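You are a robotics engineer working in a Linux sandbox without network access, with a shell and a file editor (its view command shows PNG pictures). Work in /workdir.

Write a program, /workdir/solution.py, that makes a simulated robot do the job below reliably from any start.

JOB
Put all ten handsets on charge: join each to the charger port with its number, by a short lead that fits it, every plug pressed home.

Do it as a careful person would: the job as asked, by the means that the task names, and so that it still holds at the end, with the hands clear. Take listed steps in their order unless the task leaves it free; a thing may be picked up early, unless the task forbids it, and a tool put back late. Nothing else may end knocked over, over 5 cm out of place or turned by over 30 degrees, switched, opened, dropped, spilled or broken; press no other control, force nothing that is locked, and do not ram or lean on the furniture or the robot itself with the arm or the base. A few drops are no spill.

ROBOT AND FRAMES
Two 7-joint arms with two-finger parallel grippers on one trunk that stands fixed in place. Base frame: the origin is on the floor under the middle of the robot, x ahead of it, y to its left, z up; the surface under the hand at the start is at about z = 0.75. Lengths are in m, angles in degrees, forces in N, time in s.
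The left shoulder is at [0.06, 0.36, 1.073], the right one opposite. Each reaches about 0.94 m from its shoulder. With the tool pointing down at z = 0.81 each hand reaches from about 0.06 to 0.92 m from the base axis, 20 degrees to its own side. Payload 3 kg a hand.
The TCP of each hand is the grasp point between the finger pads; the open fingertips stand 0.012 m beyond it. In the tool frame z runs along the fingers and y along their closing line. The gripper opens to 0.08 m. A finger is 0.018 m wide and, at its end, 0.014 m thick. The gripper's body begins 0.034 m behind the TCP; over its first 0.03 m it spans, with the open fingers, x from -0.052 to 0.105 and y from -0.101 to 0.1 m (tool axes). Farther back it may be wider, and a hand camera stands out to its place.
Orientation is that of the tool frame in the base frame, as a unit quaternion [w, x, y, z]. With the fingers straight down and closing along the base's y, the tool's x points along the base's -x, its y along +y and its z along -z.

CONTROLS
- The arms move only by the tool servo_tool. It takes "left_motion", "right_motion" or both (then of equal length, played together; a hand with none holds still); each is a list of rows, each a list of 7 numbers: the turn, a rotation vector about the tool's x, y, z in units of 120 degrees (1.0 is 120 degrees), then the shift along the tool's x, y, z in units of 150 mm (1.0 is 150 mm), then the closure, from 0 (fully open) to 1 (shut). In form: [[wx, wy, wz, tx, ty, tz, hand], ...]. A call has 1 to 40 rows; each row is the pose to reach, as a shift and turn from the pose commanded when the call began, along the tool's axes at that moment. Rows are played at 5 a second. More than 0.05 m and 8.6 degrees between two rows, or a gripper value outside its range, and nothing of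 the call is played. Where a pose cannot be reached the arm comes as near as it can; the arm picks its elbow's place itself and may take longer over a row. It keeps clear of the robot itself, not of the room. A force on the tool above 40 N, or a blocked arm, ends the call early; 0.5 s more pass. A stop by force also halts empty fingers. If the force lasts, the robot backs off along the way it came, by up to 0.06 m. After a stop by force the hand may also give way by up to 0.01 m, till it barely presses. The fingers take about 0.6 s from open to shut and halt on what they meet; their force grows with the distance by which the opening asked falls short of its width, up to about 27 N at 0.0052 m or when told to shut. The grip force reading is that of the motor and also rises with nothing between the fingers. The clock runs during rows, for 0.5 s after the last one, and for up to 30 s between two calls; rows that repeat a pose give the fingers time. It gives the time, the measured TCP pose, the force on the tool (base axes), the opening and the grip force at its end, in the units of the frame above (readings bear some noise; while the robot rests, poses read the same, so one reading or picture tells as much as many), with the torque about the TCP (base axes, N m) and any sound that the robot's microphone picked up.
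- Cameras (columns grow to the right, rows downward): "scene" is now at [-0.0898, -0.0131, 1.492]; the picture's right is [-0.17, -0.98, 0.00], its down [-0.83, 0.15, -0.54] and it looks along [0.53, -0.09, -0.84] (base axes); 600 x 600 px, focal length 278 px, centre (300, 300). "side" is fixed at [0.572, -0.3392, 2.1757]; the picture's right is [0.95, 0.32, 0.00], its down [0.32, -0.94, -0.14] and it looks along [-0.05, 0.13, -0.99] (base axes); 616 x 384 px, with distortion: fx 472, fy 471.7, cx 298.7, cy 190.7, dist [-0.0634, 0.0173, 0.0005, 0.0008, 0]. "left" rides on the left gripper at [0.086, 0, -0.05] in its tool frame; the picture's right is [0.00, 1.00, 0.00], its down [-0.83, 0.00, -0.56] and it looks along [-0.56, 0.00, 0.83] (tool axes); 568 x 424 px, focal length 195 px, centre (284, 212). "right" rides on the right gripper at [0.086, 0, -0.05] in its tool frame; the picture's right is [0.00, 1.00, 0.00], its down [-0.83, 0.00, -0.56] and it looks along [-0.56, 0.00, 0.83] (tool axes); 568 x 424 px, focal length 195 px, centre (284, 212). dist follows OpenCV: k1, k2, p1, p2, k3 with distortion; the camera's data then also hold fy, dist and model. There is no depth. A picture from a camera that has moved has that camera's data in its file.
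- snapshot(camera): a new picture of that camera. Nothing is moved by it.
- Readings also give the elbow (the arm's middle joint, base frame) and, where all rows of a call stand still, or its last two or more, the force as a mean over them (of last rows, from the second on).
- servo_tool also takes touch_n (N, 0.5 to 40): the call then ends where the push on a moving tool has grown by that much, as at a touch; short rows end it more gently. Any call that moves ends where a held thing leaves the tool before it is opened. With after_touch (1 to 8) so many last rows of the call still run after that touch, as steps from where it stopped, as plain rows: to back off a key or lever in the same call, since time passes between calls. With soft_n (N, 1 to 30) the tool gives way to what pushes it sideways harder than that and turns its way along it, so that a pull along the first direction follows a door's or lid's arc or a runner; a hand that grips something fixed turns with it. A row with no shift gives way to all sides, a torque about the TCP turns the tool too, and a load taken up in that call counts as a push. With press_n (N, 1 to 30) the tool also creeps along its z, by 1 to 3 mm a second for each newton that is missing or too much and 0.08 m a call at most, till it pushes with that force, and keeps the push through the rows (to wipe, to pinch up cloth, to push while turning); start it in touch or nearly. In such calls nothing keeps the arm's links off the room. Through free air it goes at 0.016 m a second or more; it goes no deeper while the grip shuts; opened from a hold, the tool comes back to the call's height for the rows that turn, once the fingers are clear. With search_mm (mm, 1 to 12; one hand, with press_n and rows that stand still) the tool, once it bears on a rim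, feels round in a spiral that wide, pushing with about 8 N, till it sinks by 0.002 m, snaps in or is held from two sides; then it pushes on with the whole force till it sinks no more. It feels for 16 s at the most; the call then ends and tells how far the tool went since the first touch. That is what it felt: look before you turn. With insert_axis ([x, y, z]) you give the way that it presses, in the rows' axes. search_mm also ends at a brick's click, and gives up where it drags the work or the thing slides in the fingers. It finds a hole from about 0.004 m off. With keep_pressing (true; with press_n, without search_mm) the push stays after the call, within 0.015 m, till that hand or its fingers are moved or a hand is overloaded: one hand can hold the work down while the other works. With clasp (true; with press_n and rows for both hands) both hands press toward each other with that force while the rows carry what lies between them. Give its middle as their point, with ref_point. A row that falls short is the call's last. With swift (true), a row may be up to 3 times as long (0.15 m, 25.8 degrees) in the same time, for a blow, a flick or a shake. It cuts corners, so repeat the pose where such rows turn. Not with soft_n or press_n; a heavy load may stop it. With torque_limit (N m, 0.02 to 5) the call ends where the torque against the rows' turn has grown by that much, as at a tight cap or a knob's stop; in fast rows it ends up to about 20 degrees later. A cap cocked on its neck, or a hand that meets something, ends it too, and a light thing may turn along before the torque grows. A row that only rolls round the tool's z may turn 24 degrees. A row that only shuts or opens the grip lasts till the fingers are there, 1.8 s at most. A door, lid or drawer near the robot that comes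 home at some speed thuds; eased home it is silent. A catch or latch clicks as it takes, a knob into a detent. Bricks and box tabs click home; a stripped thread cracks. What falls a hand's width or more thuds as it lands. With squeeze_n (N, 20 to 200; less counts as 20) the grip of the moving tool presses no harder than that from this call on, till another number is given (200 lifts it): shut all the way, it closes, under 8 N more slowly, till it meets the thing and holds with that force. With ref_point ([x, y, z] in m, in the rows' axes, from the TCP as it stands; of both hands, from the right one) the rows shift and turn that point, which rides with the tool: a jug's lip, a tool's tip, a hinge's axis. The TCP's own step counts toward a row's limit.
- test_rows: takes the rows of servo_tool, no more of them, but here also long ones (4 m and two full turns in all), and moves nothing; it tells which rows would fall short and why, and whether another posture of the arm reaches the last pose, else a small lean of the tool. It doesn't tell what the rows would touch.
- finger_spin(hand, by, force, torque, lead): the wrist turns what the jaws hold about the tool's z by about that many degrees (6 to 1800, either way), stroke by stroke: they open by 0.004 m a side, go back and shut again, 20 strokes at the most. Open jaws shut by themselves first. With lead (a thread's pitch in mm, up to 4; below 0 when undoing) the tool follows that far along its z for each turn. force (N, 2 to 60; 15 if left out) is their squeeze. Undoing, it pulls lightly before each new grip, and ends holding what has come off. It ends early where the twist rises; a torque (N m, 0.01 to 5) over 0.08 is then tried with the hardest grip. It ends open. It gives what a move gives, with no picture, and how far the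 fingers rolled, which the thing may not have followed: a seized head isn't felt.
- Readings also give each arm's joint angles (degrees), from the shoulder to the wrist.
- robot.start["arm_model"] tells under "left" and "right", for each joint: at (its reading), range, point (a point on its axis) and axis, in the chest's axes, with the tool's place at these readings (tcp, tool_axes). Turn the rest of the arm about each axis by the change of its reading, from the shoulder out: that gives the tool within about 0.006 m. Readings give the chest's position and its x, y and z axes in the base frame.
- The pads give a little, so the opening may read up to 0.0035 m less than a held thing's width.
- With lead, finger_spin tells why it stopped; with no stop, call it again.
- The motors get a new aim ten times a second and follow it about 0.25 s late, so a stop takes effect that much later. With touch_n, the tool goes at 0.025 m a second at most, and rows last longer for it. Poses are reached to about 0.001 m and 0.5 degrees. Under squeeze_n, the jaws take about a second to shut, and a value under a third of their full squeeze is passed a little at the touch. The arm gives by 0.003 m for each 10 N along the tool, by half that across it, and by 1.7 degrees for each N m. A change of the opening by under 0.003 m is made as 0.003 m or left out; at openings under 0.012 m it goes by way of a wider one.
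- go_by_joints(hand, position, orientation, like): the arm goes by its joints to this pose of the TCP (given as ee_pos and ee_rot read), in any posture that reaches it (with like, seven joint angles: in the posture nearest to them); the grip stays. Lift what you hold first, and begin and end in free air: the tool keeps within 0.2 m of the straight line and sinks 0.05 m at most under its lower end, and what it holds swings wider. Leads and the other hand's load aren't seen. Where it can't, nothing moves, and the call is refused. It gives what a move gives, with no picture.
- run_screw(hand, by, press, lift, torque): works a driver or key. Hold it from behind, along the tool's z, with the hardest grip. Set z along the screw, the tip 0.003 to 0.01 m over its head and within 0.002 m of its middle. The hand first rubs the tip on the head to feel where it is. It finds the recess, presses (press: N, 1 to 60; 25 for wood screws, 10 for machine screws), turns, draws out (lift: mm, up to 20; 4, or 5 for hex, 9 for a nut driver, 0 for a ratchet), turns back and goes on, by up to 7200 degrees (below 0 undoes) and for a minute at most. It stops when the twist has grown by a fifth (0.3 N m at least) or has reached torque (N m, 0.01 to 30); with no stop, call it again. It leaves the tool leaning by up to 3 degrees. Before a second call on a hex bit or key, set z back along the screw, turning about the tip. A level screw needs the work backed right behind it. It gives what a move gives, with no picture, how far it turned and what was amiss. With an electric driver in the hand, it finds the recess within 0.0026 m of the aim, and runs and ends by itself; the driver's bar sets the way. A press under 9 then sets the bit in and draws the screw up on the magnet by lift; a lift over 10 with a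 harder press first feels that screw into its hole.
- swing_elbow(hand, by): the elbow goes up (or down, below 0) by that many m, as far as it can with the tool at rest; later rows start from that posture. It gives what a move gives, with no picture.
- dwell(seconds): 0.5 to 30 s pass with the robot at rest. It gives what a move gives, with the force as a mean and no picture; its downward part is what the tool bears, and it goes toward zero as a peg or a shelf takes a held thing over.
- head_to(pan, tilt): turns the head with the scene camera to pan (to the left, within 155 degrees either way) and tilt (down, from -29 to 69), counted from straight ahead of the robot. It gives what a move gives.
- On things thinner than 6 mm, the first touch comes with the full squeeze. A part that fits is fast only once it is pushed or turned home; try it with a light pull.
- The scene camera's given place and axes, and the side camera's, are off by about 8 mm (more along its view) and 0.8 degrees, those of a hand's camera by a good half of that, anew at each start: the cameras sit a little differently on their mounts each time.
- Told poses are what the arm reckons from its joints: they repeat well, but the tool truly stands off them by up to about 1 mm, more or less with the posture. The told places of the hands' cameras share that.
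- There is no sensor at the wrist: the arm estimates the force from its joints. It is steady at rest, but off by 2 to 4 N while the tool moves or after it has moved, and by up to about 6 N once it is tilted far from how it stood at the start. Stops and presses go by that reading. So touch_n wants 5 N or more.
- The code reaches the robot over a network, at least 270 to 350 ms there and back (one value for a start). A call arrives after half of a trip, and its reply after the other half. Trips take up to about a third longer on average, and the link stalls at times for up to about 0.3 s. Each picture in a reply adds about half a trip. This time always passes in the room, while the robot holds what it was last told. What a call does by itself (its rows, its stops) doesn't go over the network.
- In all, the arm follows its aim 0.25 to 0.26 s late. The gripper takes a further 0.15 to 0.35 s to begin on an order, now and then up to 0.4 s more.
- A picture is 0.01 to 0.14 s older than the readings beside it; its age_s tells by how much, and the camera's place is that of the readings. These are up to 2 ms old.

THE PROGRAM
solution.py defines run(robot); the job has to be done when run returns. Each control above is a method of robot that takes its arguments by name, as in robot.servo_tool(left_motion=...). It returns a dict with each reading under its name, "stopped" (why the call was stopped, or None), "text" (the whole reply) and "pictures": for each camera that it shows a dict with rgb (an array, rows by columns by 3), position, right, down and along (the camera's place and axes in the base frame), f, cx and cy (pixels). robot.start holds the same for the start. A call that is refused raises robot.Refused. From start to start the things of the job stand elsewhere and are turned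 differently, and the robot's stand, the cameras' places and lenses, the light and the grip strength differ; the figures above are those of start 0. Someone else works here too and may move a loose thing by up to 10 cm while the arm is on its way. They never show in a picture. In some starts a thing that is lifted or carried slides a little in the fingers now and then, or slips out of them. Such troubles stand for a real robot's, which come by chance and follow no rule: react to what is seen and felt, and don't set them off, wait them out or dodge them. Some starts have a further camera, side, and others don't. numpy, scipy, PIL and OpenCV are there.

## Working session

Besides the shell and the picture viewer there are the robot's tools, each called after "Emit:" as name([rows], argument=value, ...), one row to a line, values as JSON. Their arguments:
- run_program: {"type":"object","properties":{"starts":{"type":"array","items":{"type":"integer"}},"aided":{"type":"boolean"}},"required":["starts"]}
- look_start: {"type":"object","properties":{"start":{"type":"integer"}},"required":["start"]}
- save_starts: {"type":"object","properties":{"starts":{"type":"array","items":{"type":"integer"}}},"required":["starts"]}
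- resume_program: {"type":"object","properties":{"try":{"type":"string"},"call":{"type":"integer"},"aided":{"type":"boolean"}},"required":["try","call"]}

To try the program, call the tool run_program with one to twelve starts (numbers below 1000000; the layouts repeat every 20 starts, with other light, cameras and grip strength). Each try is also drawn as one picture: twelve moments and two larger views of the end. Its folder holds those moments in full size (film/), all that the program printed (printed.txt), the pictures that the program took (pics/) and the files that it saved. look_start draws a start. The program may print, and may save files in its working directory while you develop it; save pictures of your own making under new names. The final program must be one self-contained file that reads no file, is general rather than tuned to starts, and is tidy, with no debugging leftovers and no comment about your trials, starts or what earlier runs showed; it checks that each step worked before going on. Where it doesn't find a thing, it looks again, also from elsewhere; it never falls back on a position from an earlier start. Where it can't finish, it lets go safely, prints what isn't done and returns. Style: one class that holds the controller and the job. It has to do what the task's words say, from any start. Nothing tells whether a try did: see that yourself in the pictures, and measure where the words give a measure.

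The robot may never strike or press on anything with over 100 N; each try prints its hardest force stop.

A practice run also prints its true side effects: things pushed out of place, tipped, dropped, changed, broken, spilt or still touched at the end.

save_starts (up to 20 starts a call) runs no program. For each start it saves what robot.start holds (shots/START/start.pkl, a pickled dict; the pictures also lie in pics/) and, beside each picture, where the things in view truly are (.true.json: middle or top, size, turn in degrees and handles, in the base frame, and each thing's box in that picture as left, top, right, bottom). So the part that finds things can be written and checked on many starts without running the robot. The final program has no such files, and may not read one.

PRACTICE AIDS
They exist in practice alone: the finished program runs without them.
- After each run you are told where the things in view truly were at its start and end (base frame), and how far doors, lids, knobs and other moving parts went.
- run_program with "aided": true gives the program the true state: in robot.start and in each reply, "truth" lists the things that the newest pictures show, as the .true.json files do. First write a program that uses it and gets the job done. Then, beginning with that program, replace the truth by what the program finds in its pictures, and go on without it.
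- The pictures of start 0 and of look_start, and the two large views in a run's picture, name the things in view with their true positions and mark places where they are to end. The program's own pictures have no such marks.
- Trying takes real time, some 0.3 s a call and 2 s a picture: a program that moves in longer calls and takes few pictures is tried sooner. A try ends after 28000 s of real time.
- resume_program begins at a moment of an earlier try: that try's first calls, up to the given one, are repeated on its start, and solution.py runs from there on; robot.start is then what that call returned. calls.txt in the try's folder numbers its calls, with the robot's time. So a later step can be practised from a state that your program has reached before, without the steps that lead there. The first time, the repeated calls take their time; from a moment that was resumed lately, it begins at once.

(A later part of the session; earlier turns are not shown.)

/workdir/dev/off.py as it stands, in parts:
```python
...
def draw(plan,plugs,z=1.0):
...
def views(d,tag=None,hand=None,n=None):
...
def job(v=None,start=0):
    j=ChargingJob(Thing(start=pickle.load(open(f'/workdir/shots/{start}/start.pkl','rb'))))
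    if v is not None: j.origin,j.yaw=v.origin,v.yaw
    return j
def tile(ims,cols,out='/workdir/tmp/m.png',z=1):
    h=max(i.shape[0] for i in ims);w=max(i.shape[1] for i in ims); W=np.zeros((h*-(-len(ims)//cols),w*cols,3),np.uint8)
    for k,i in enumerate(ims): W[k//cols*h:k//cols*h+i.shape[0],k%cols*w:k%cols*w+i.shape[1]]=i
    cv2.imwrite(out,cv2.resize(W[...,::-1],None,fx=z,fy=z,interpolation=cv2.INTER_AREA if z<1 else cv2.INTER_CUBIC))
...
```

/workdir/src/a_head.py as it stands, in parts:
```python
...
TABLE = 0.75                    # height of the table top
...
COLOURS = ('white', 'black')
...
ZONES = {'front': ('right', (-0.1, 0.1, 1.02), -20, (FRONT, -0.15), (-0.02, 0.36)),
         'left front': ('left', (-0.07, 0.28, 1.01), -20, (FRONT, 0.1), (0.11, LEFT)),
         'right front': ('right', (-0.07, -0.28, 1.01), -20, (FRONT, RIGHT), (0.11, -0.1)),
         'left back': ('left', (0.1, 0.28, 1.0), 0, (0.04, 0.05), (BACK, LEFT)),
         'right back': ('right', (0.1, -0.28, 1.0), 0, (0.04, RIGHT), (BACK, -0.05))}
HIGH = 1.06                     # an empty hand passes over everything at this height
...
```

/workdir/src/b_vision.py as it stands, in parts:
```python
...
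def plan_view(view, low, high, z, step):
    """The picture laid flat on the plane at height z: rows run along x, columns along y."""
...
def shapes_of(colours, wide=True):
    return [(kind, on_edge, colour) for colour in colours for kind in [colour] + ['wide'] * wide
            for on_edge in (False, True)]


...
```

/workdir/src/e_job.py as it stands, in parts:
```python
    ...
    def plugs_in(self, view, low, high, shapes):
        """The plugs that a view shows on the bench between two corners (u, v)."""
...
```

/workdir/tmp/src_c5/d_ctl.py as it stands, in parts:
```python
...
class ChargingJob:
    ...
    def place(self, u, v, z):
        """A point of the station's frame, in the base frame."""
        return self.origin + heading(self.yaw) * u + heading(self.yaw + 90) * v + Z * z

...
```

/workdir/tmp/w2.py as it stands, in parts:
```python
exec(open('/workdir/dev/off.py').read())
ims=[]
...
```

Emit:
run_program(starts=[1,4,6,8,10,11,13,14,15,16,17,18], aided=true)

```text
start 1: the program ran to its end; ended at 159 s after 69 calls; force stops 0; side effects: none; picture: runs/021_start1/film.png
truly, at the start (base frame, m): short white lead middle [0.577, 0.189, 0.753]; wide white plug middle [0.587, 0.1, 0.754], turned -139.0 degrees; narrow white plug middle [0.626, 0.114, 0.753], turned -115.0 degrees; short black lead middle [0.304, -0.416, 0.755]; wide black plug middle [0.291, -0.324, 0.754], turned 75.0 degrees; round-pin black plug middle [0.332, -0.335, 0.754], turned -113.0 degrees; short white lead middle [0.553, 0.194, 0.754]; wide white plug middle [0.492, 0.127, 0.754], turned -133.0 degrees; narrow white plug middle [0.527, 0.111, 0.754], turned -121.0 degrees; short white lead middle [0.256, 0.25, 0.752]; wide white plug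 middle [0.276, 0.163, 0.754], turned -64.0 degrees; narrow white plug middle [0.314, 0.182, 0.753], turned 148.0 degrees; short black lead middle [0.65, -0.512, 0.752]; wide black plug middle [0.629, -0.424, 0.754], turned 90.0 degrees; round-pin black plug middle [0.671, -0.424, 0.754], turned -105.0 degrees; short white lead middle [0.506, -0.582, 0.752]
truly, at the end (base frame, m): short white lead middle [0.577, 0.189, 0.753]; wide white plug middle [0.587, 0.1, 0.754], turned -116.0 degrees; narrow white plug middle [0.626, 0.114, 0.753], turned 144.0 degrees; short black lead middle [0.304, -0.416, 0.755]; wide black plug middle [0.291, -0.324, 0.754], turned 75.0 degrees; round-pin black plug middle [0.332, -0.335, 0.754], turned -113.0 degrees; short white lead middle [0.553, 0.194, 0.754]; wide white plug middle [0.492, 0.127, 0.754], turned -131.0 degrees; narrow white plug middle [0.527, 0.111, 0.754], turned -121.0 degrees; short white lead middle [0.256, 0.25, 0.752]; wide white plug middle [0.276, 0.163, 0.754], turned -64.0 degrees; narrow white plug middle [0.314, 0.182, 0.753], turned 152.0 degrees; short black lead middle [0.65, -0.512, 0.752]; wide black plug middle [0.629, -0.424, 0.754], turned 90.0 degrees; round-pin black plug middle [0.671, -0.424, 0.754], turned -105.0 degrees; short white lead middle [0.506, -0.582, 0.752]

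start 4: the program ran to its end; ended at 155 s after 67 calls; force stops 0; side effects: none; picture: runs/021_start4/film.png
truly, at the start (base frame, m): short white lead middle [0.648, 0.159, 0.752]; wide white plug middle [0.627, 0.072, 0.754], turned -90.0 degrees; narrow white plug middle [0.669, 0.072, 0.753], turned 93.0 degrees; short black lead middle [0.333, -0.407, 0.752]; wide black plug middle [0.287, -0.329, 0.754], turned 107.0 degrees; round-pin black plug middle [0.327, -0.317, 0.754], turned -75.0 degrees; short white lead middle [0.469, 0.213, 0.752]; wide white plug middle [0.458, 0.124, 0.754], turned -84.0 degrees; narrow white plug middle [0.5, 0.129, 0.753], turned 99.0 degrees; short white lead middle [0.27, 0.164, 0.752]; wide white plug middle [0.289, 0.077, 0.754], turned -64.0 degrees; narrow white plug middle [0.327, 0.095, 0.753], turned 119.0 degrees; short black lead middle [0.626, -0.52, 0.753]; wide black plug middle [0.615, -0.429, 0.754], turned 84.0 degrees; round-pin black plug middle [0.657, -0.436, 0.754], turned -16.0 degrees; short white lead middle [0.59, -0.52, 0.753]
truly, at the end (base frame, m): short white lead middle [0.648, 0.159, 0.752]; wide white plug middle [0.627, 0.072, 0.754], turned -90.0 degrees; narrow white plug middle [0.669, 0.072, 0.753], turned 93.0 degrees; short black lead middle [0.333, -0.407, 0.752]; wide black plug middle [0.287, -0.329, 0.754], turned 107.0 degrees; round-pin black plug middle [0.327, -0.317, 0.754], turned -75.0 degrees; short white lead middle [0.469, 0.213, 0.752]; wide white plug middle [0.458, 0.124, 0.754], turned -84.0 degrees; narrow white plug middle [0.5, 0.129, 0.753], turned 99.0 degrees; short white lead middle [0.27, 0.164, 0.752]; wide white plug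 middle [0.289, 0.077, 0.754], turned -64.0 degrees; narrow white plug middle [0.327, 0.095, 0.753], turned 119.0 degrees; short black lead middle [0.328, 0.091, 0.753]; wide black plug middle [0.307, -0.05, 0.756], turned -76.0 degrees; round-pin black plug middle [0.304, 0.236, 0.754], turned -161.0 degrees; short white lead middle [0.609, -0.498, 0.752]

start 6: the program ran to its end; ended at 156 s after 71 calls; force stops 0; side effects: none; picture: runs/021_start6/film.png
truly, at the start (base frame, m): short white lead middle [0.651, 0.181, 0.752]; wide white plug middle [0.625, 0.095, 0.754], turned -93.0 degrees; narrow white plug middle [0.667, 0.093, 0.753], turned 90.0 degrees; short black lead middle [0.32, -0.441, 0.752]; wide black plug middle [0.314, -0.35, 0.754], turned 80.0 degrees; round-pin black plug middle [0.356, -0.358, 0.754], turned -114.0 degrees; short white lead middle [0.454, 0.201, 0.752]; wide white plug middle [0.45, 0.111, 0.754], turned -79.0 degrees; narrow white plug middle [0.491, 0.12, 0.753], turned 104.0 degrees; short white lead middle [0.283, 0.112, 0.752]; wide white plug middle [0.311, 0.027, 0.754], turned -58.0 degrees; narrow white plug middle [0.347, 0.049, 0.753], turned 124.0 degrees; short black lead middle [0.607, -0.527, 0.752]; wide black plug middle [0.62, -0.438, 0.754], turned 64.0 degrees; round-pin black plug middle [0.659, -0.453, 0.754], turned -127.0 degrees; short white lead middle [0.6, -0.446, 0.753]
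truly, at the end (base frame, m): short white lead middle [0.305, -0.045, 0.754]; wide white plug middle [0.358, -0.011, 0.754], turned 42.0 degrees; narrow white plug middle [0.321, 0.055, 0.755], turned 88.0 degrees; short black lead middle [0.32, -0.441, 0.752]; wide black plug middle [0.314, -0.35, 0.754], turned 80.0 degrees; round-pin black plug middle [0.356, -0.358, 0.754], turned -114.0 degrees; short white lead middle [0.454, 0.201, 0.752]; wide white plug middle [0.45, 0.111, 0.754], turned -79.0 degrees; narrow white plug middle [0.491, 0.12, 0.753], turned 104.0 degrees; short white lead middle [0.284, 0.112, 0.752]; wide white plug middle [0.311, 0.027, 0.754], turned 73.0 degrees; narrow white plug middle [0.349, 0.051, 0.753], turned 162.0 degrees; short black lead middle [0.607, -0.527, 0.752]; wide black plug middle [0.62, -0.438, 0.754], turned 64.0 degrees; round-pin black plug middle [0.659, -0.453, 0.754], turned -127.0 degrees; short white lead middle [0.6, -0.446, 0.753]

start 8: the program ran to its end; ended at 159 s after 66 calls; force stops 0; side effects: none; picture: runs/021_start8/film.png
truly, at the start (base frame, m): short white lead middle [0.756, 0.183, 0.752]; wide white plug middle [0.734, 0.096, 0.754], turned -90.0 degrees; narrow white plug middle [0.776, 0.096, 0.753], turned 93.0 degrees; short black lead middle [0.482, -0.418, 0.754]; wide black plug middle [0.423, -0.352, 0.754], turned 111.0 degrees; round-pin black plug middle [0.459, -0.331, 0.754], turned -118.0 degrees; short white lead middle [0.608, 0.245, 0.752]; wide white plug middle [0.556, 0.172, 0.754], turned -112.0 degrees; narrow white plug middle [0.595, 0.156, 0.753], turned 71.0 degrees; short white lead middle [0.432, 0.098, 0.77]; wide white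 plug middle [0.397, 0.034, 0.754], turned -179.0 degrees; narrow white plug middle [0.437, 0.019, 0.753], turned -28.0 degrees; short black lead middle [0.755, -0.41, 0.752]; wide black plug middle [0.727, -0.324, 0.754], turned 92.0 degrees; round-pin black plug middle [0.769, -0.321, 0.754], turned -120.0 degrees; short white lead middle [0.721, -0.481, 0.752]
truly, at the end (base frame, m): short white lead middle [0.756, 0.183, 0.752]; wide white plug middle [0.734, 0.096, 0.754], turned -90.0 degrees; narrow white plug middle [0.776, 0.096, 0.753], turned 93.0 degrees; short black lead middle [0.482, -0.418, 0.754]; short white lead middle [0.608, 0.245, 0.752]; wide white plug middle [0.556, 0.172, 0.754], turned -112.0 degrees; narrow white plug middle [0.595, 0.156, 0.753], turned 71.0 degrees; short white lead middle [0.432, 0.098, 0.77]; wide white plug middle [0.397, 0.034, 0.754], turned -179.0 degrees; narrow white plug middle [0.437, 0.019, 0.753], turned -28.0 degrees; short black lead middle [0.729, -0.378, 0.752]; wide black plug middle [0.676, -0.416, 0.754], turned -118.0 degrees; round-pin black plug middle [0.67, -0.465, 0.756], turned -131.0 degrees; short white lead middle [0.655, -0.392, 0.759]; wide white plug middle [0.707, -0.493, 0.755], turned -74.0 degrees; narrow white plug middle [0.574, -0.449, 0.755], turned -116.0 degrees

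start 10: the program ran to its end; ended at 150 s after 66 calls; force stops 0; side effects: none; picture: runs/021_start10/film.png
truly, at the start (base frame, m): short white lead middle [0.629, 0.173, 0.752]; wide white plug middle [0.599, 0.088, 0.754], turned -96.0 degrees; narrow white plug middle [0.64, 0.084, 0.753], turned 87.0 degrees; short black lead middle [0.254, -0.47, 0.752]; wide black plug middle [0.277, -0.382, 0.754], turned 62.0 degrees; round-pin black plug middle [0.316, -0.404, 0.755], turned 61.0 degrees; short white lead middle [0.454, 0.226, 0.752]; wide white plug middle [0.454, 0.137, 0.754], turned -76.0 degrees; narrow white plug middle [0.495, 0.147, 0.753], turned 107.0 degrees; short white lead middle [0.331, 0.201, 0.752]; wide white plug middle [0.293, 0.12, 0.754], turned -101.0 degrees; narrow white plug middle [0.334, 0.112, 0.753], turned 94.0 degrees; short black lead middle [0.62, -0.46, 0.752]; wide black plug middle [0.588, -0.374, 0.754], turned 82.0 degrees; round-pin black plug middle [0.63, -0.372, 0.754], turned -91.0 degrees; short white lead middle [0.589, -0.532, 0.752]
truly, at the end (base frame, m): short white lead middle [0.629, 0.173, 0.752]; wide white plug middle [0.599, 0.088, 0.754], turned -96.0 degrees; narrow white plug middle [0.64, 0.084, 0.753], turned 87.0 degrees; short black lead middle [0.254, -0.47, 0.752]; wide black plug middle [0.277, -0.382, 0.754], turned 62.0 degrees; round-pin black plug middle [0.316, -0.404, 0.755], turned 61.0 degrees; short white lead middle [0.454, 0.226, 0.752]; wide white plug middle [0.454, 0.137, 0.754], turned -76.0 degrees; narrow white plug middle [0.495, 0.147, 0.753], turned 107.0 degrees; short white lead middle [0.331, 0.201, 0.752]; wide white plug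 middle [0.293, 0.12, 0.754], turned -101.0 degrees; narrow white plug middle [0.335, 0.112, 0.753], turned 139.0 degrees; short black lead middle [0.323, -0.012, 0.756]; wide black plug middle [0.314, 0.019, 0.754], turned -108.0 degrees; round-pin black plug middle [0.314, 0.099, 0.754], turned -92.0 degrees; short white lead middle [0.587, -0.533, 0.752]

start 11: the program ran to its end; ended at 163 s after 69 calls; force stops 0; side effects: none; picture: runs/021_start11/film.png
truly, at the start (base frame, m): short white lead middle [0.615, 0.17, 0.752]; wide white plug middle [0.615, 0.077, 0.754], turned -83.0 degrees; narrow white plug middle [0.659, 0.094, 0.754], turned -77.0 degrees; short black lead middle [0.322, -0.591, 0.752]; wide black plug middle [0.277, -0.512, 0.754], turned 106.0 degrees; round-pin black plug middle [0.318, -0.501, 0.754], turned -88.0 degrees; short white lead middle [0.513, 0.165, 0.752]; wide white plug middle [0.517, 0.076, 0.754], turned -74.0 degrees; narrow white plug middle [0.557, 0.088, 0.753], turned 109.0 degrees; short white lead middle [0.266, 0.037, 0.752]; wide white plug middle [0.275, -0.052, 0.754], turned -70.0 degrees; narrow white plug middle [0.315, -0.037, 0.753], turned 113.0 degrees; short black lead middle [0.612, -0.456, 0.752]; wide black plug middle [0.598, -0.366, 0.754], turned 80.0 degrees; round-pin black plug middle [0.639, -0.37, 0.754], turned -99.0 degrees; short white lead middle [0.575, -0.587, 0.752]
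truly, at the end (base frame, m): short white lead middle [0.636, 0.163, 0.752]; wide white plug middle [0.581, 0.082, 0.754], turned -103.0 degrees; narrow white plug middle [0.681, 0.077, 0.753], turned 121.0 degrees; short black lead middle [0.322, -0.591, 0.752]; wide black plug middle [0.277, -0.512, 0.754], turned 106.0 degrees; round-pin black plug middle [0.318, -0.501, 0.754], turned -88.0 degrees; short white lead middle [0.513, 0.165, 0.752]; wide white plug middle [0.517, 0.076, 0.754], turned -74.0 degrees; narrow white plug middle [0.557, 0.088, 0.753], turned 169.0 degrees; short white lead middle [0.266, 0.037, 0.752]; wide white plug middle [0.275, -0.052, 0.754], turned -70.0 degrees; narrow white plug middle [0.315, -0.037, 0.753], turned 113.0 degrees; short black lead middle [0.612, -0.456, 0.752]; wide black plug middle [0.598, -0.366, 0.754], turned 80.0 degrees; round-pin black plug middle [0.639, -0.37, 0.754], turned -99.0 degrees; short white lead middle [0.575, -0.587, 0.752]

start 13: the program ran to its end; ended at 42 s after 24 calls; force stops 0; side effects: none; picture: runs/021_start13/film.png
truly, at the start (base frame, m): short white lead middle [0.769, 0.152, 0.752]; wide white plug middle [0.724, 0.076, 0.754], turned -113.0 degrees; narrow white plug middle [0.764, 0.062, 0.753], turned 69.0 degrees; short black lead middle [0.454, -0.532, 0.753]; wide black plug middle [0.393, -0.465, 0.755], turned 121.0 degrees; round-pin black plug middle [0.429, -0.446, 0.754], turned -27.0 degrees; short white lead middle [0.599, 0.205, 0.752]; wide white plug middle [0.584, 0.117, 0.754], turned -86.0 degrees; narrow white plug middle [0.626, 0.12, 0.753], turned 97.0 degrees; short white lead middle [0.366, 0.065, 0.752];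 wide white plug middle [0.387, -0.022, 0.754], turned -63.0 degrees; narrow white plug middle [0.424, -0.003, 0.753], turned 122.0 degrees; short black lead middle [0.688, -0.632, 0.753]; wide black plug middle [0.668, -0.543, 0.754], turned 88.0 degrees; round-pin black plug middle [0.71, -0.544, 0.754], turned -6.0 degrees; short white lead middle [0.674, -0.564, 0.752]
truly, at the end (base frame, m): short white lead middle [0.769, 0.152, 0.752]; wide white plug middle [0.724, 0.076, 0.754], turned -113.0 degrees; narrow white plug middle [0.764, 0.062, 0.753], turned 69.0 degrees; short black lead middle [0.454, -0.532, 0.753]; wide black plug middle [0.393, -0.465, 0.755], turned 121.0 degrees; round-pin black plug middle [0.429, -0.446, 0.754], turned -27.0 degrees; short white lead middle [0.599, 0.205, 0.752]; wide white plug middle [0.584, 0.117, 0.754], turned -86.0 degrees; narrow white plug middle [0.626, 0.12, 0.753], turned 97.0 degrees; short white lead middle [0.366, 0.065, 0.752]; wide white plug middle [0.387, -0.022, 0.754], turned -63.0 degrees; narrow white plug middle [0.424, -0.003, 0.753], turned 122.0 degrees; short black lead middle [0.688, -0.632, 0.753]; wide black plug middle [0.668, -0.543, 0.754], turned 88.0 degrees; round-pin black plug middle [0.71, -0.544, 0.754], turned -6.0 degrees; short white lead middle [0.674, -0.564, 0.752]
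Traceback (most recent call last):
  File "solution.py", line 1229, in move
    super().move(ways, **k)
    ~~~~~~~~~~~~^^^^^^^^^^^
  File "solution.py", line 563, in move
    raise Setback(f'the {hand} hand fell short of its aim')
<run_path>.Setback: the left hand fell short of its aim

start 14: the program ran to its end; ended at 154 s after 70 calls; force stops 0; side effects: none; picture: runs/021_start14/film.png
truly, at the start (base frame, m): short white lead middle [0.614, 0.273, 0.752]; wide white plug middle [0.604, 0.184, 0.754], turned -82.0 degrees; narrow white plug middle [0.646, 0.19, 0.753], turned 100.0 degrees; short black lead middle [0.286, -0.426, 0.752]; wide black plug middle [0.317, -0.341, 0.754], turned 56.0 degrees; round-pin black plug middle [0.352, -0.364, 0.754], turned -138.0 degrees; short white lead middle [0.5, 0.226, 0.752]; wide white plug middle [0.468, 0.143, 0.754], turned -98.0 degrees; narrow white plug middle [0.509, 0.138, 0.753], turned 85.0 degrees; short white lead middle [0.304, 0.092, 0.752]; wide white plug middle [0.267, 0.01, 0.754], turned -100.0 degrees; narrow white plug middle [0.309, 0.002, 0.753], turned 82.0 degrees; short black lead middle [0.609, -0.446, 0.755]; wide black plug middle [0.608, -0.358, 0.754], turned 87.0 degrees; round-pin black plug middle [0.649, -0.365, 0.754], turned -169.0 degrees; short white lead middle [0.607, -0.514, 0.752]
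truly, at the end (base frame, m): short white lead middle [0.281, 0.041, 0.757]; wide white plug middle [0.296, -0.091, 0.756], turned -91.0 degrees; narrow white plug middle [0.367, 0.133, 0.755], turned 113.0 degrees; short black lead middle [0.286, -0.426, 0.752]; wide black plug middle [0.317, -0.341, 0.754], turned 56.0 degrees; round-pin black plug middle [0.352, -0.364, 0.754], turned -138.0 degrees; short white lead middle [0.5, 0.226, 0.752]; wide white plug middle [0.468, 0.143, 0.754], turned -98.0 degrees; narrow white plug middle [0.509, 0.138, 0.753], turned 85.0 degrees; short white lead middle [0.304, 0.092, 0.752]; wide white plug middle [0.267, 0.01, 0.754], turned -110.0 degrees; narrow white plug middle [0.309, 0.002, 0.753], turned 81.0 degrees; short black lead middle [0.609, -0.446, 0.755]; wide black plug middle [0.608, -0.358, 0.754], turned 87.0 degrees; round-pin black plug middle [0.649, -0.365, 0.754], turned -169.0 degrees; short white lead middle [0.607, -0.514, 0.752]

start 15: the program ran to its end; ended at 158 s after 67 calls; force stops 0; side effects: none; picture: runs/021_start15/film.png
truly, at the start (base frame, m): short white lead middle [0.599, 0.242, 0.753]; wide white plug middle [0.628, 0.158, 0.755], turned -59.0 degrees; narrow white plug middle [0.662, 0.178, 0.753], turned 58.0 degrees; short black lead middle [0.326, -0.55, 0.752]; wide black plug middle [0.287, -0.468, 0.754], turned 102.0 degrees; round-pin black plug middle [0.328, -0.46, 0.754], turned -93.0 degrees; short white lead middle [0.496, 0.245, 0.752]; wide white plug middle [0.452, 0.168, 0.754], turned -106.0 degrees; narrow white plug middle [0.492, 0.156, 0.753], turned 77.0 degrees; short white lead middle [0.312, 0.231, 0.752]; wide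 white plug middle [0.271, 0.152, 0.754], turned -104.0 degrees; narrow white plug middle [0.311, 0.142, 0.753], turned 79.0 degrees; short black lead middle [0.663, -0.533, 0.752]; wide black plug middle [0.627, -0.45, 0.754], turned 100.0 degrees; round-pin black plug middle [0.668, -0.443, 0.754], turned -94.0 degrees; short white lead middle [0.505, -0.504, 0.752]
truly, at the end (base frame, m): short white lead middle [0.599, 0.242, 0.753]; wide white plug middle [0.628, 0.158, 0.755], turned -59.0 degrees; narrow white plug middle [0.662, 0.178, 0.753], turned 58.0 degrees; short black lead middle [0.326, -0.55, 0.752]; wide black plug middle [0.287, -0.468, 0.754], turned 102.0 degrees; round-pin black plug middle [0.328, -0.46, 0.754], turned -93.0 degrees; short white lead middle [0.496, 0.245, 0.752]; wide white plug middle [0.452, 0.168, 0.754], turned -106.0 degrees; narrow white plug middle [0.492, 0.156, 0.753], turned 77.0 degrees; short white lead middle [0.312, 0.231, 0.752]; wide white plug middle [0.271, 0.152, 0.754], turned -104.0 degrees; narrow white plug middle [0.311, 0.142, 0.753], turned 79.0 degrees; short black lead middle [0.396, 0.08, 0.754]; wide black plug middle [0.3, -0.006, 0.754], turned -142.0 degrees; round-pin black plug middle [0.37, 0.201, 0.755], turned -151.0 degrees; short white lead middle [0.505, -0.504, 0.752]

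start 16: the program ran to its end; ended at 156 s after 71 calls; force stops 0; side effects: none; picture: runs/021_start16/film.png
truly, at the start (base frame, m): short white lead middle [0.637, 0.202, 0.752]; wide white plug middle [0.621, 0.114, 0.754], turned -87.0 degrees; narrow white plug middle [0.663, 0.116, 0.753], turned 96.0 degrees; short black lead middle [0.373, -0.458, 0.753]; wide black plug middle [0.313, -0.392, 0.754], turned 119.0 degrees; round-pin black plug middle [0.349, -0.372, 0.754], turned -61.0 degrees; short white lead middle [0.453, 0.218, 0.752]; wide white plug middle [0.454, 0.129, 0.754], turned -75.0 degrees; narrow white plug middle [0.495, 0.14, 0.753], turned 107.0 degrees; short white lead middle [0.344, 0.207, 0.752]; wide white plug middle [0.296, 0.134, 0.754], turned -111.0 degrees; narrow white plug middle [0.33, 0.118, 0.753], turned 71.0 degrees; short black lead middle [0.631, -0.586, 0.752]; wide black plug middle [0.61, -0.498, 0.754], turned 90.0 degrees; round-pin black plug middle [0.652, -0.498, 0.754], turned -105.0 degrees; short white lead middle [0.596, -0.436, 0.752]
truly, at the end (base frame, m): short white lead middle [0.304, -0.055, 0.754]; wide white plug middle [0.371, 0.0, 0.754], turned 56.0 degrees; narrow white plug middle [0.297, 0.048, 0.755], turned 80.0 degrees; short black lead middle [0.373, -0.458, 0.753]; wide black plug middle [0.313, -0.392, 0.754], turned 119.0 degrees; round-pin black plug middle [0.349, -0.372, 0.754], turned -61.0 degrees; short white lead middle [0.453, 0.218, 0.752]; wide white plug middle [0.454, 0.129, 0.754], turned -75.0 degrees; narrow white plug middle [0.495, 0.14, 0.753], turned 107.0 degrees; short white lead middle [0.344, 0.207, 0.752]; wide white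 plug middle [0.296, 0.134, 0.754], turned -111.0 degrees; narrow white plug middle [0.33, 0.118, 0.753], turned 71.0 degrees; short black lead middle [0.631, -0.586, 0.752]; wide black plug middle [0.61, -0.498, 0.754], turned 90.0 degrees; round-pin black plug middle [0.652, -0.498, 0.754], turned -105.0 degrees; short white lead middle [0.596, -0.436, 0.752]

start 17: the program ran to its end; ended at 152 s after 69 calls; force stops 0; side effects: none; picture: runs/021_start17/film.png
truly, at the start (base frame, m): short white lead middle [0.656, 0.244, 0.752]; wide white plug middle [0.611, 0.167, 0.754], turned -104.0 degrees; narrow white plug middle [0.664, 0.152, 0.753], turned 101.0 degrees; short black lead middle [0.363, -0.414, 0.752]; wide black plug middle [0.316, -0.336, 0.754], turned 104.0 degrees; round-pin black plug middle [0.356, -0.324, 0.754], turned -81.0 degrees; short white lead middle [0.49, 0.205, 0.752]; wide white plug middle [0.504, 0.105, 0.754], turned -39.0 degrees; narrow white plug middle [0.546, 0.148, 0.753], turned 61.0 degrees; short white lead middle [0.288, 0.079, 0.752]; wide white plug middle [0.283, -0.01, 0.754], turned -80.0 degrees; narrow white plug middle [0.324, -0.002, 0.753], turned 103.0 degrees; short black lead middle [0.606, -0.445, 0.752]; wide black plug middle [0.611, -0.355, 0.754], turned 69.0 degrees; round-pin black plug middle [0.651, -0.366, 0.754], turned -120.0 degrees; short white lead middle [0.564, -0.546, 0.752]
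truly, at the end (base frame, m): short white lead middle [0.652, 0.228, 0.752]; wide white plug middle [0.656, 0.137, 0.754], turned -77.0 degrees; narrow white plug middle [0.672, 0.149, 0.753], turned 53.0 degrees; short black lead middle [0.363, -0.414, 0.752]; wide black plug middle [0.316, -0.336, 0.754], turned 104.0 degrees; round-pin black plug middle [0.356, -0.324, 0.754], turned -81.0 degrees; short white lead middle [0.49, 0.205, 0.752]; wide white plug middle [0.504, 0.105, 0.754], turned -39.0 degrees; narrow white plug middle [0.546, 0.148, 0.753], turned 61.0 degrees; short white lead middle [0.285, 0.078, 0.752]; wide white plug middle [0.281, -0.01, 0.754], turned 180.0 degrees; narrow white plug middle [0.324, -0.002, 0.753], turned 90.0 degrees; short black lead middle [0.606, -0.445, 0.752]; wide black plug middle [0.611, -0.355, 0.754], turned 69.0 degrees; round-pin black plug middle [0.651, -0.366, 0.754], turned -120.0 degrees; short white lead middle [0.564, -0.546, 0.752]

start 18: the program ran to its end; ended at 160 s after 69 calls; force stops 0; side effects: none; picture: runs/021_start18/film.png
truly, at the start (base frame, m): short white lead middle [0.666, 0.04, 0.752]; wide white plug middle [0.614, -0.032, 0.754], turned -119.0 degrees; narrow white plug middle [0.652, -0.05, 0.753], turned 63.0 degrees; short black lead middle [0.335, -0.485, 0.752]; wide black plug middle [0.308, -0.399, 0.754], turned 94.0 degrees; round-pin black plug middle [0.349, -0.396, 0.754], turned -101.0 degrees; short white lead middle [0.469, 0.163, 0.752]; wide white plug middle [0.452, 0.075, 0.754], turned -87.0 degrees; narrow white plug middle [0.494, 0.078, 0.753], turned 96.0 degrees; short white lead middle [0.295, 0.178, 0.752]; wide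 white plug middle [0.271, 0.092, 0.754], turned -92.0 degrees; narrow white plug middle [0.313, 0.091, 0.753], turned 95.0 degrees; short black lead middle [0.614, -0.595, 0.752]; wide black plug middle [0.623, -0.505, 0.754], turned 66.0 degrees; round-pin black plug middle [0.663, -0.519, 0.754], turned -122.0 degrees; short white lead middle [0.608, -0.486, 0.752]
truly, at the end (base frame, m): short white lead middle [0.287, -0.004, 0.754]; wide white plug middle [0.282, -0.141, 0.754], turned -101.0 degrees; narrow white plug middle [0.333, 0.128, 0.756], turned 114.0 degrees; short black lead middle [0.335, -0.485, 0.752]; wide black plug middle [0.308, -0.399, 0.754], turned 94.0 degrees; round-pin black plug middle [0.349, -0.396, 0.754], turned -101.0 degrees; short white lead middle [0.469, 0.163, 0.752]; wide white plug middle [0.452, 0.075, 0.754], turned -87.0 degrees; narrow white plug middle [0.494, 0.078, 0.753], turned 96.0 degrees; short white lead middle [0.295, 0.178, 0.752]; wide white plug middle [0.271, 0.092, 0.754], turned -92.0 degrees; narrow white plug middle [0.313, 0.091, 0.753], turned 135.0 degrees; short black lead middle [0.614, -0.595, 0.752]; wide black plug middle [0.623, -0.505, 0.754], turned 66.0 degrees; round-pin black plug middle [0.663, -0.519, 0.754], turned -122.0 degrees; short white lead middle [0.608, -0.486, 0.752]
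```

```bash
cd /workdir; for d in runs/021_*; do echo $d $(grep -E "GRIP|!!!|STOP|heard" $d/log.txt | sed 's/ q=\[[^]]*\]//' | cut -c1-100); grep FRONT $d/log.txt | cut -c1-220; done; tail -4 runs/021_start13/log.txt | cut -c1-250
cat > tmp/w3.py <<'E'
exec(open('/workdir/dev/off.py').read())
ims=[]; z=0.66
for d in sys.argv[1:]:
    s=int(d.split('start')[1])%20
    V=views(d,'scan')[:5]
    if len(V)<5: continue
    W=np.zeros((470,1000,3),np.uint8); best=np.full(W.shape[:2],9.)
    j=job(V[0],s); allp=[]
    for v,zone in zip(V,('right back', 'right front', 'front', 'left front', 'left back')):
        lo=j.place(-0.195,-0.51,0)
        plan=plan_view(v,lo[:2],lo[:2]+[0.4695,0.9995],TABLE+0.004,0.001)
        dist=np.linalg.norm(plan.points[...,:2]-v.p[:2],axis=2)+9*~plan.seen
        m=dist<best; W[m]=plan.rgb[m]; best[m]=dist[m]
        allp+=[p for p in j.plugs_in(v,*ZONES[zone][3:],shapes_of(COLOURS))]
    keep=[]
    for p in sorted(allp,key=lambda p:-p.score):
        if all(np.linalg.norm(p.middle-k.middle)>0.012 for k in keep): keep.append(p)
    plan.rgb=W; plan.seen=best<9
    for p in keep: p.cable=p.cable[:0]
    im=draw(plan,keep,z)
    n=lambda c,w: sum(p.colour==c and (p.kind=='wide')==w for p in keep)
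    cv2.putText(im,f"{s}: ww{n('white',1)} wn{n('white',0)} bw{n('black',1)} bn{n('black',0)}",(240,14),0,0.5,(255,0,0),1); ims.append(im)
tile(ims,2)
E
python3 tmp/w3.py 021_start{1,4,6,8,10,11}; cp tmp/m.png tmp/m1.png; python3 tmp/w3.py 021_start{14,15,16,17,18}
```

```text
runs/021_start1 < GRIP 11.706255400188464 right 0.04383851079581747 0.0035 0 10 #59 t=137.1 r=180 servo touch=14 right=5 | p=[0.3023, -0.0019, 0.7695] w=0.0016 F=[1.1, 0.6, 1.1] ST
< FRONT [<w wide 0.82 (0.2820,0.1538) 296 c6> <w white 0.77 (0.3719,0.1121) 276 c14> <b black edge 0.76 (0.3517,0.1610) 60 c45> <b wide 0.73 (0.3172,0.0224) 123 c6> <w white edge 0.69 (0.3679,0.1972) 86 c13> <w wide 0.69
runs/021_start10 < GRIP 4.860204081632653 right 0.02255146421679164 0.0035 0 0
< FRONT [<w wide 0.86 (0.3193,0.0379) 255 c45> <w wide 0.81 (0.2903,0.1104) 258 c14> <b black 0.81 (0.3140,0.1101) 88 c45> <b wide 0.80 (0.3037,0.0250) 153 c45> <w white 0.77 (0.3608,0.0280) 257 c45> <w white 0.73 (0.332
runs/021_start11 < GRIP 11.523991212193552 right 0.07591205550459189 0.0035 0 0
< FRONT [<w wide 0.83 (0.2788,-0.0630) 289 c16> <w wide 0.79 (0.3482,0.0495) 266 c16> <w white 0.78 (0.3904,0.0465) 267 c17> <w white edge 0.73 (0.3527,0.1446) 87 c16> <w white 0.72 (0.3190,-0.0488) 289 c29> <w white edg
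runs/021_start13 !!! SETBACK in survey the left hand fell short of its aim
runs/021_start14 < GRIP 8.177780693968531 left 0.04383851079581747 0.0035 180 0
< FRONT [<w wide 0.87 (0.2943,-0.1022) 270 c45> <w white 0.82 (0.3056,-0.0082) 259 c45> <w wide 0.79 (0.3788,0.0974) 263 c16> <w wide 0.72 (0.2640,-0.0008) 259 c45> <w white edge 0.70 (0.3757,0.1388) 26 c27> <w white edg
runs/021_start15 < GRIP 5.0623312280137 right 0.04803894937947542 0.008 0 18
< FRONT [<b wide 0.85 (0.2911,-0.0133) 218 c20> <w white 0.84 (0.3495,0.0636) 257 c24> <w wide 0.83 (0.3079,0.0733) 256 c22> <w white 0.82 (0.3085,0.1318) 256 c10> <w white 0.79 (0.2677,0.1454) 254 c8> <b black edge 0.69
runs/021_start16 < GRIP 7.793448371700572 left 0.02255146421679164 0.0035 0 0
< FRONT [<w white 0.82 (0.3263,0.1078) 249 c17> <w wide 0.80 (0.3743,0.0118) 75 c45> <w white 0.77 (0.2981,0.0594) 78 c45> <w white 0.77 (0.2933,0.1263) 252 c12> <w wide edge 0.77 (0.3411,0.0146) 300 c28> <w wide 0.74 (0
runs/021_start17 < GRIP 8.939470096009483 left 0.04383851079581747 0.0035 180 0
< FRONT [<w wide 0.87 (0.2841,-0.0214) 287 c45> <w white 0.84 (0.3262,-0.0138) 279 c45> <b black edge 0.83 (0.2928,0.0341) 16 c5>]
runs/021_start18 < GRIP 13.451985986301874 right 0.07591205550459189 0.0035 0 10
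< FRONT [<w wide 0.88 (0.2777,-0.1510) 245 c45> <w wide 0.86 (0.3019,-0.0236) 263 c29> <w white 0.84 (0.3443,-0.0285) 264 c36> <w wide 0.80 (0.2711,0.0810) 268 c9> <w white edge 0.74 (0.3376,0.1355) 56 c45>]
runs/021_start4 < GRIP 8.748036551677338 right 0.04383851079581747 0.0035 180 0
< FRONT [<b wide 0.92 (0.3095,-0.0621) 284 c45> <w wide 0.89 (0.2947,0.0659) 296 c17> <w white 0.85 (0.3321,0.0851) 295 c22> <w wide 0.84 (0.3806,0.0969) 275 c16>]
runs/021_start6 < GRIP 8.94605067661722 left 0.02255146421679164 0.0035 0 10
< FRONT [<w wide 0.86 (0.3554,0.0009) 103 c45> <w white 0.83 (0.3543,0.0411) 302 c45> <w white 0.82 (0.3692,0.1117) 288 c15> <w wide 0.76 (0.3169,0.0172) 302 c45> <w wide 0.76 (0.3300,0.0971) 288 c18> <w white edge 0.71 
runs/021_start8 < GRIP 12.295086337400306 right 0.07591205550459189 0.0035 0 0 #56 t=134.3 r=165 servo right=35 | p=[0.4316, 0.0793, 1.0604] w=0.0000 F=[-1.3, -1.1, 2.3] heard: t
< FRONT [<w white 0.82 (0.4805,0.1100) 276 c14> <w wide 0.81 (0.3929,0.0237) 249 c33> <w white 0.80 (0.4329,0.0093) 249 c36> <w wide 0.71 (0.4382,0.1050) 275 c15>]
#22 t=38.2 r=31 snaps camer=left 
#23 t=40.3 r=33 servo left_=9 | p=[0.5863, -0.1802, 0.9544] w=0.0799 F=[-1.1, -0.1, -1.0] q=[36, 68, 25, 28, -14, 98, 37]  left hand out of reach, approached as far as the arm can: row 2 (row 2: the arm is stretched; short by 0.004 m and 4.0 degrees)
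#24 t=41.6 r=35 servo left_=8 | p=[0.5743, -0.184, 0.9534] w=0.0799 F=[-0.6, -1.1, 0.3] q=[38, 68, 24, 27, -15, 100, 27]  left hand out of reach, approached as far as the arm can: row 2 (row 2: the arm is stretched; short by 0.004 m and 4.0 degrees)
!!! SETBACK in survey the left hand fell short of its aim
```

View /workdir/tmp/m1.png

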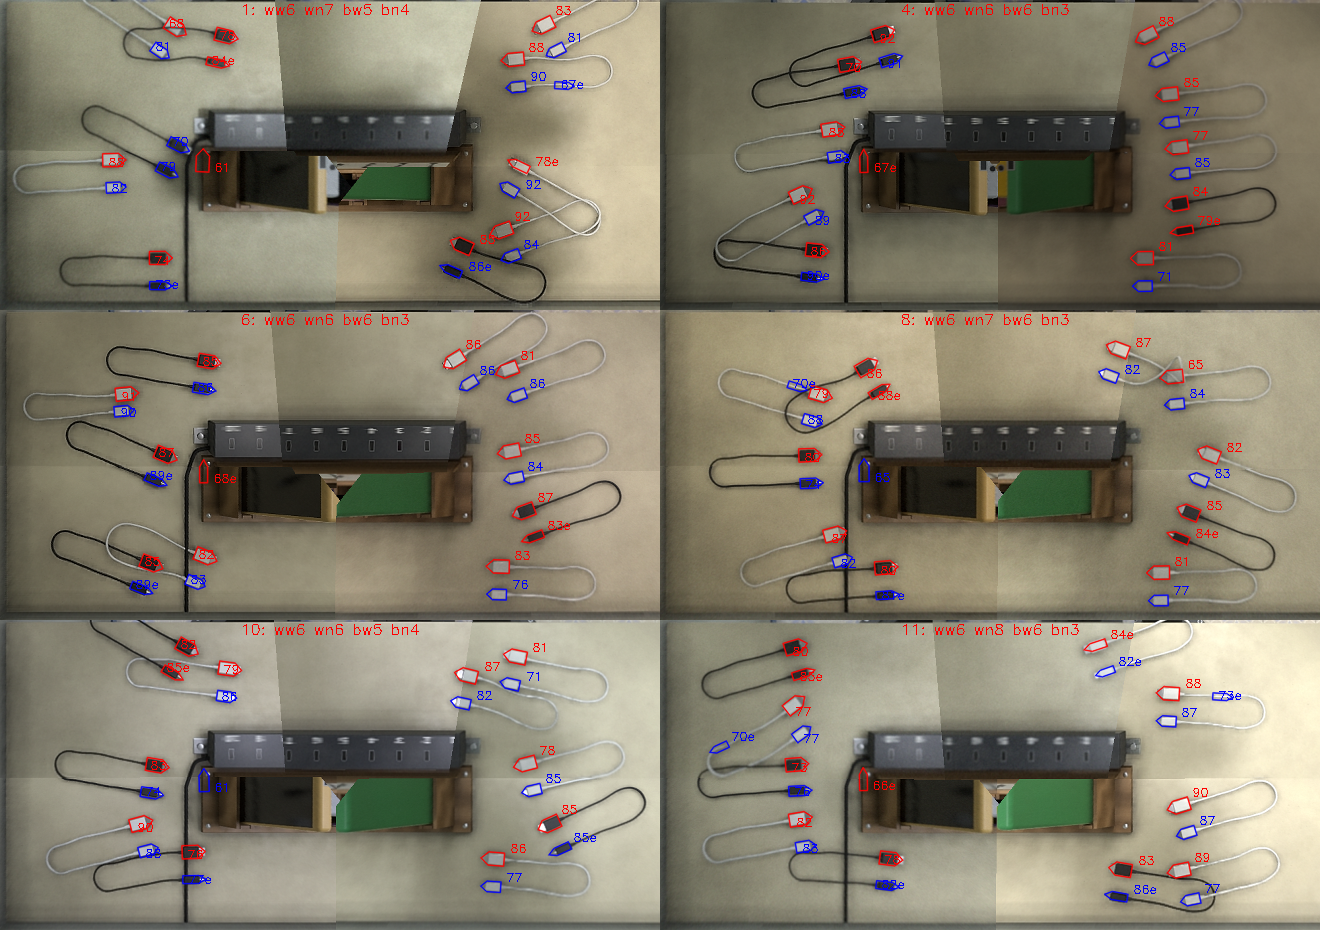

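View /workdir/tmp/m.png

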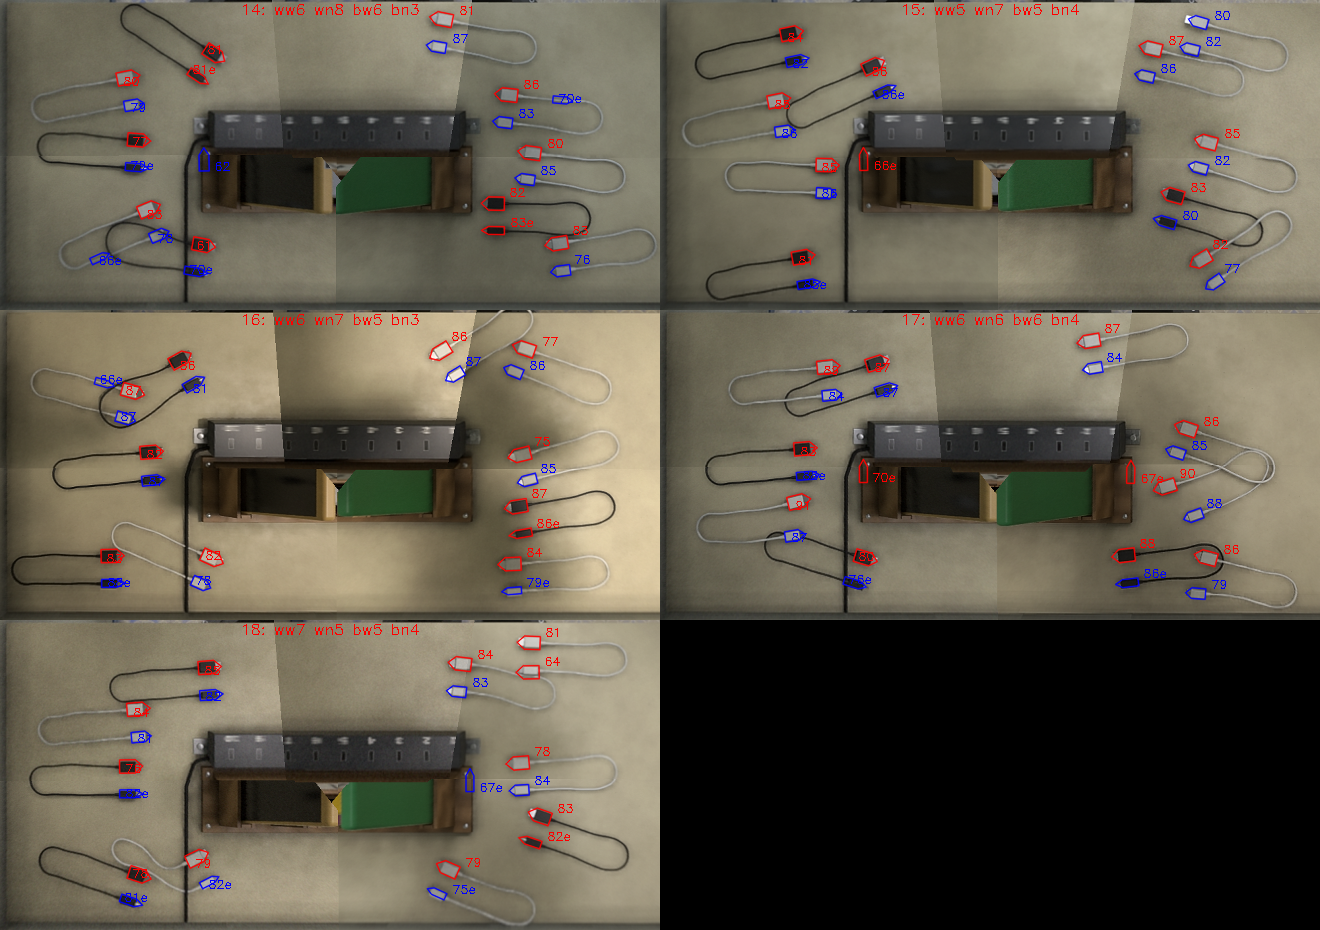

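```bash
cd /workdir; cat > tmp/w4.py <<'E'
exec(open('/workdir/dev/off.py').read())
ims=[]
for d in sys.argv[1:]:
    s=int(d.split('start')[1])%20
    V=views(d,'scan')[5:6]
    for v in V:
        j=job(v,s); P=j.plugs_in(v,*ZONES['front'][3:],shapes_of(COLOURS))
        im=draw(P[0].plan,P,0.85); cv2.putText(im,f"{s}",(4,14),0,0.5,(255,0,0),1); ims.append(im)
tile(ims,3)
E
python3 tmp/w4.py 021_start{1,4,6,10,11,14,15,16,17,18}; grep -E "^#5[2-7] " runs/021_start8/log.txt | sed 's/ q=\[[^]]*\]//' | cut -c1-150
```

```text
#52 t=116.8 r=137 snaps camer=right 
#53 t=122.1 r=145 servo right=5 | p=[0.737, -0.4514, 0.7835] w=0.0755 F=[-0.5, -1.7, 2.8] 
#54 t=124.1 r=147 servo touch=14 right=6 | p=[0.7373, -0.4513, 0.7657] w=0.0755 F=[-0.3, -0.5, 2.1] 
#55 t=126.0 r=151 servo right=1 | p=[0.7373, -0.4512, 0.766] w=0.0027 F=[-0.4, -1.1, 1.6] 
#56 t=134.3 r=165 servo right=35 | p=[0.4316, 0.0793, 1.0604] w=0.0000 F=[-1.3, -1.1, 2.3]  heard: thud, thud, thud
#57 t=137.6 r=168 servo right=12 | p=[0.4002, -0.1211, 0.7867] w=0.0000 F=[0.8, -0.7, 2.8] 
```

View /workdir/tmp/m.png

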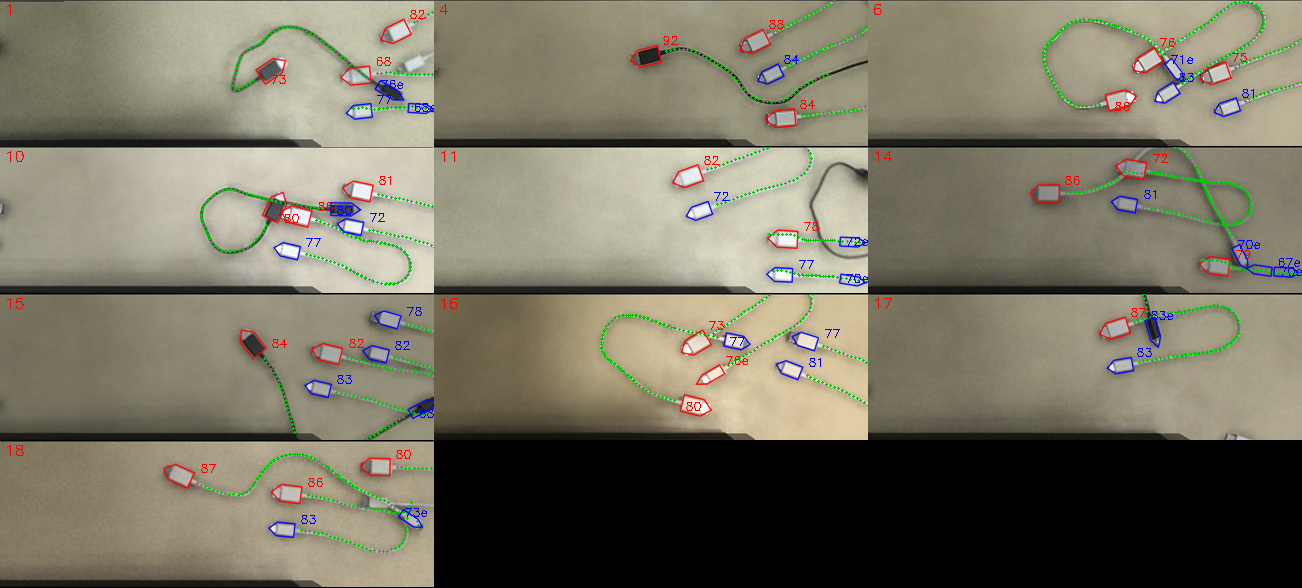

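```bash
cd /workdir; for s in 17 11; do sed -n '/> fetch/,/> scan/p' runs/021_start$s/log.txt | sed 's/ q=\[[^]]*\]//; s/ r=[0-9]*//' | grep -v "snaps\|go_by" | tail -9 | cut -c1-140; grep -m1 "> fetch" runs/021_start$s/log.txt; done; python3 - <<'E'
exec(open('/workdir/dev/off.py').read())
ims=[]
for s in (17,11):
    V=views(f'021_start{s}')
    ims+= [v.rgb for v in V[-3:]]
tile(ims,3,z=0.8)
E
```

```text
<< look_closely <b wide 0.84 (0.6076,0.0367) 274 c45> [None None]
#51 t=109.6 servo left_=4 | p=[0.5981, 0.1342, 0.782] w=0.0439 F=[2.1, -1.0, 0.3] 
#52 t=111.7 servo touch=14 left_=6 | p=[0.5986, 0.1342, 0.7638] w=0.0439 F=[0.5, -0.6, -1.0] 
#53 t=113.4 servo left_=1 | p=[0.5986, 0.1343, 0.7639] w=0.0020 F=[2.2, -0.7, 1.0] 
#54 t=118.5 servo left_=21 | p=[0.333, 0.1185, 1.0607] w=0.0020 F=[2.1, -0.8, 0.6] 
#55 t=121.8 servo left_=12 | p=[0.3017, -0.0806, 0.7852] w=0.0020 F=[1.0, -0.6, 0.0] 
#56 t=123.6 servo touch=14 left_=5 | p=[0.3031, -0.0798, 0.7654] w=0.0020 F=[0.4, -0.4, 1.4] 
#57 t=125.1 servo left_=1 | p=[0.3031, -0.0797, 0.7654] w=0.0188 F=[-0.2, -0.3, 1.6] 
> scan [front]
> fetch [<b wide 0.88 (0.6088,0.0315) 276 c45>]
<< look_closely <b wide edge 0.82 (0.6103,-0.0184) 260 c25> [None None]
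#53 t=122.0 servo right=4 | p=[0.6287, 0.0972, 0.7831] w=0.0759 F=[-0.7, -1.7, -1.6] 
#54 t=124.3 servo touch=14 right=7 | p=[0.6289, 0.0979, 0.7639] w=0.0759 F=[-0.2, -1.9, 0.0] 
#55 t=126.6 servo right=1 | p=[0.6287, 0.098, 0.7632] w=0.0022 F=[-1.1, -1.2, -2.7] 
#56 t=132.7 servo right=26 | p=[0.3321, 0.3184, 1.0603] w=0.0019 F=[-1.5, -1.7, -0.9] 
#57 t=135.9 servo right=12 | p=[0.3024, 0.1194, 0.7858] w=0.0019 F=[-2.9, -1.0, -0.2] 
#58 t=137.8 servo touch=14 right=5 | p=[0.3024, 0.1196, 0.7646] w=0.0019 F=[-0.2, 2.0, -0.9] 
#59 t=139.2 servo right=1 | p=[0.3023, 0.1196, 0.7649] w=0.0189 F=[0.4, 1.6, -1.1] 
> scan [front]
> fetch [<b wide 0.84 (0.6126,-0.0233) 260 c45>]
```

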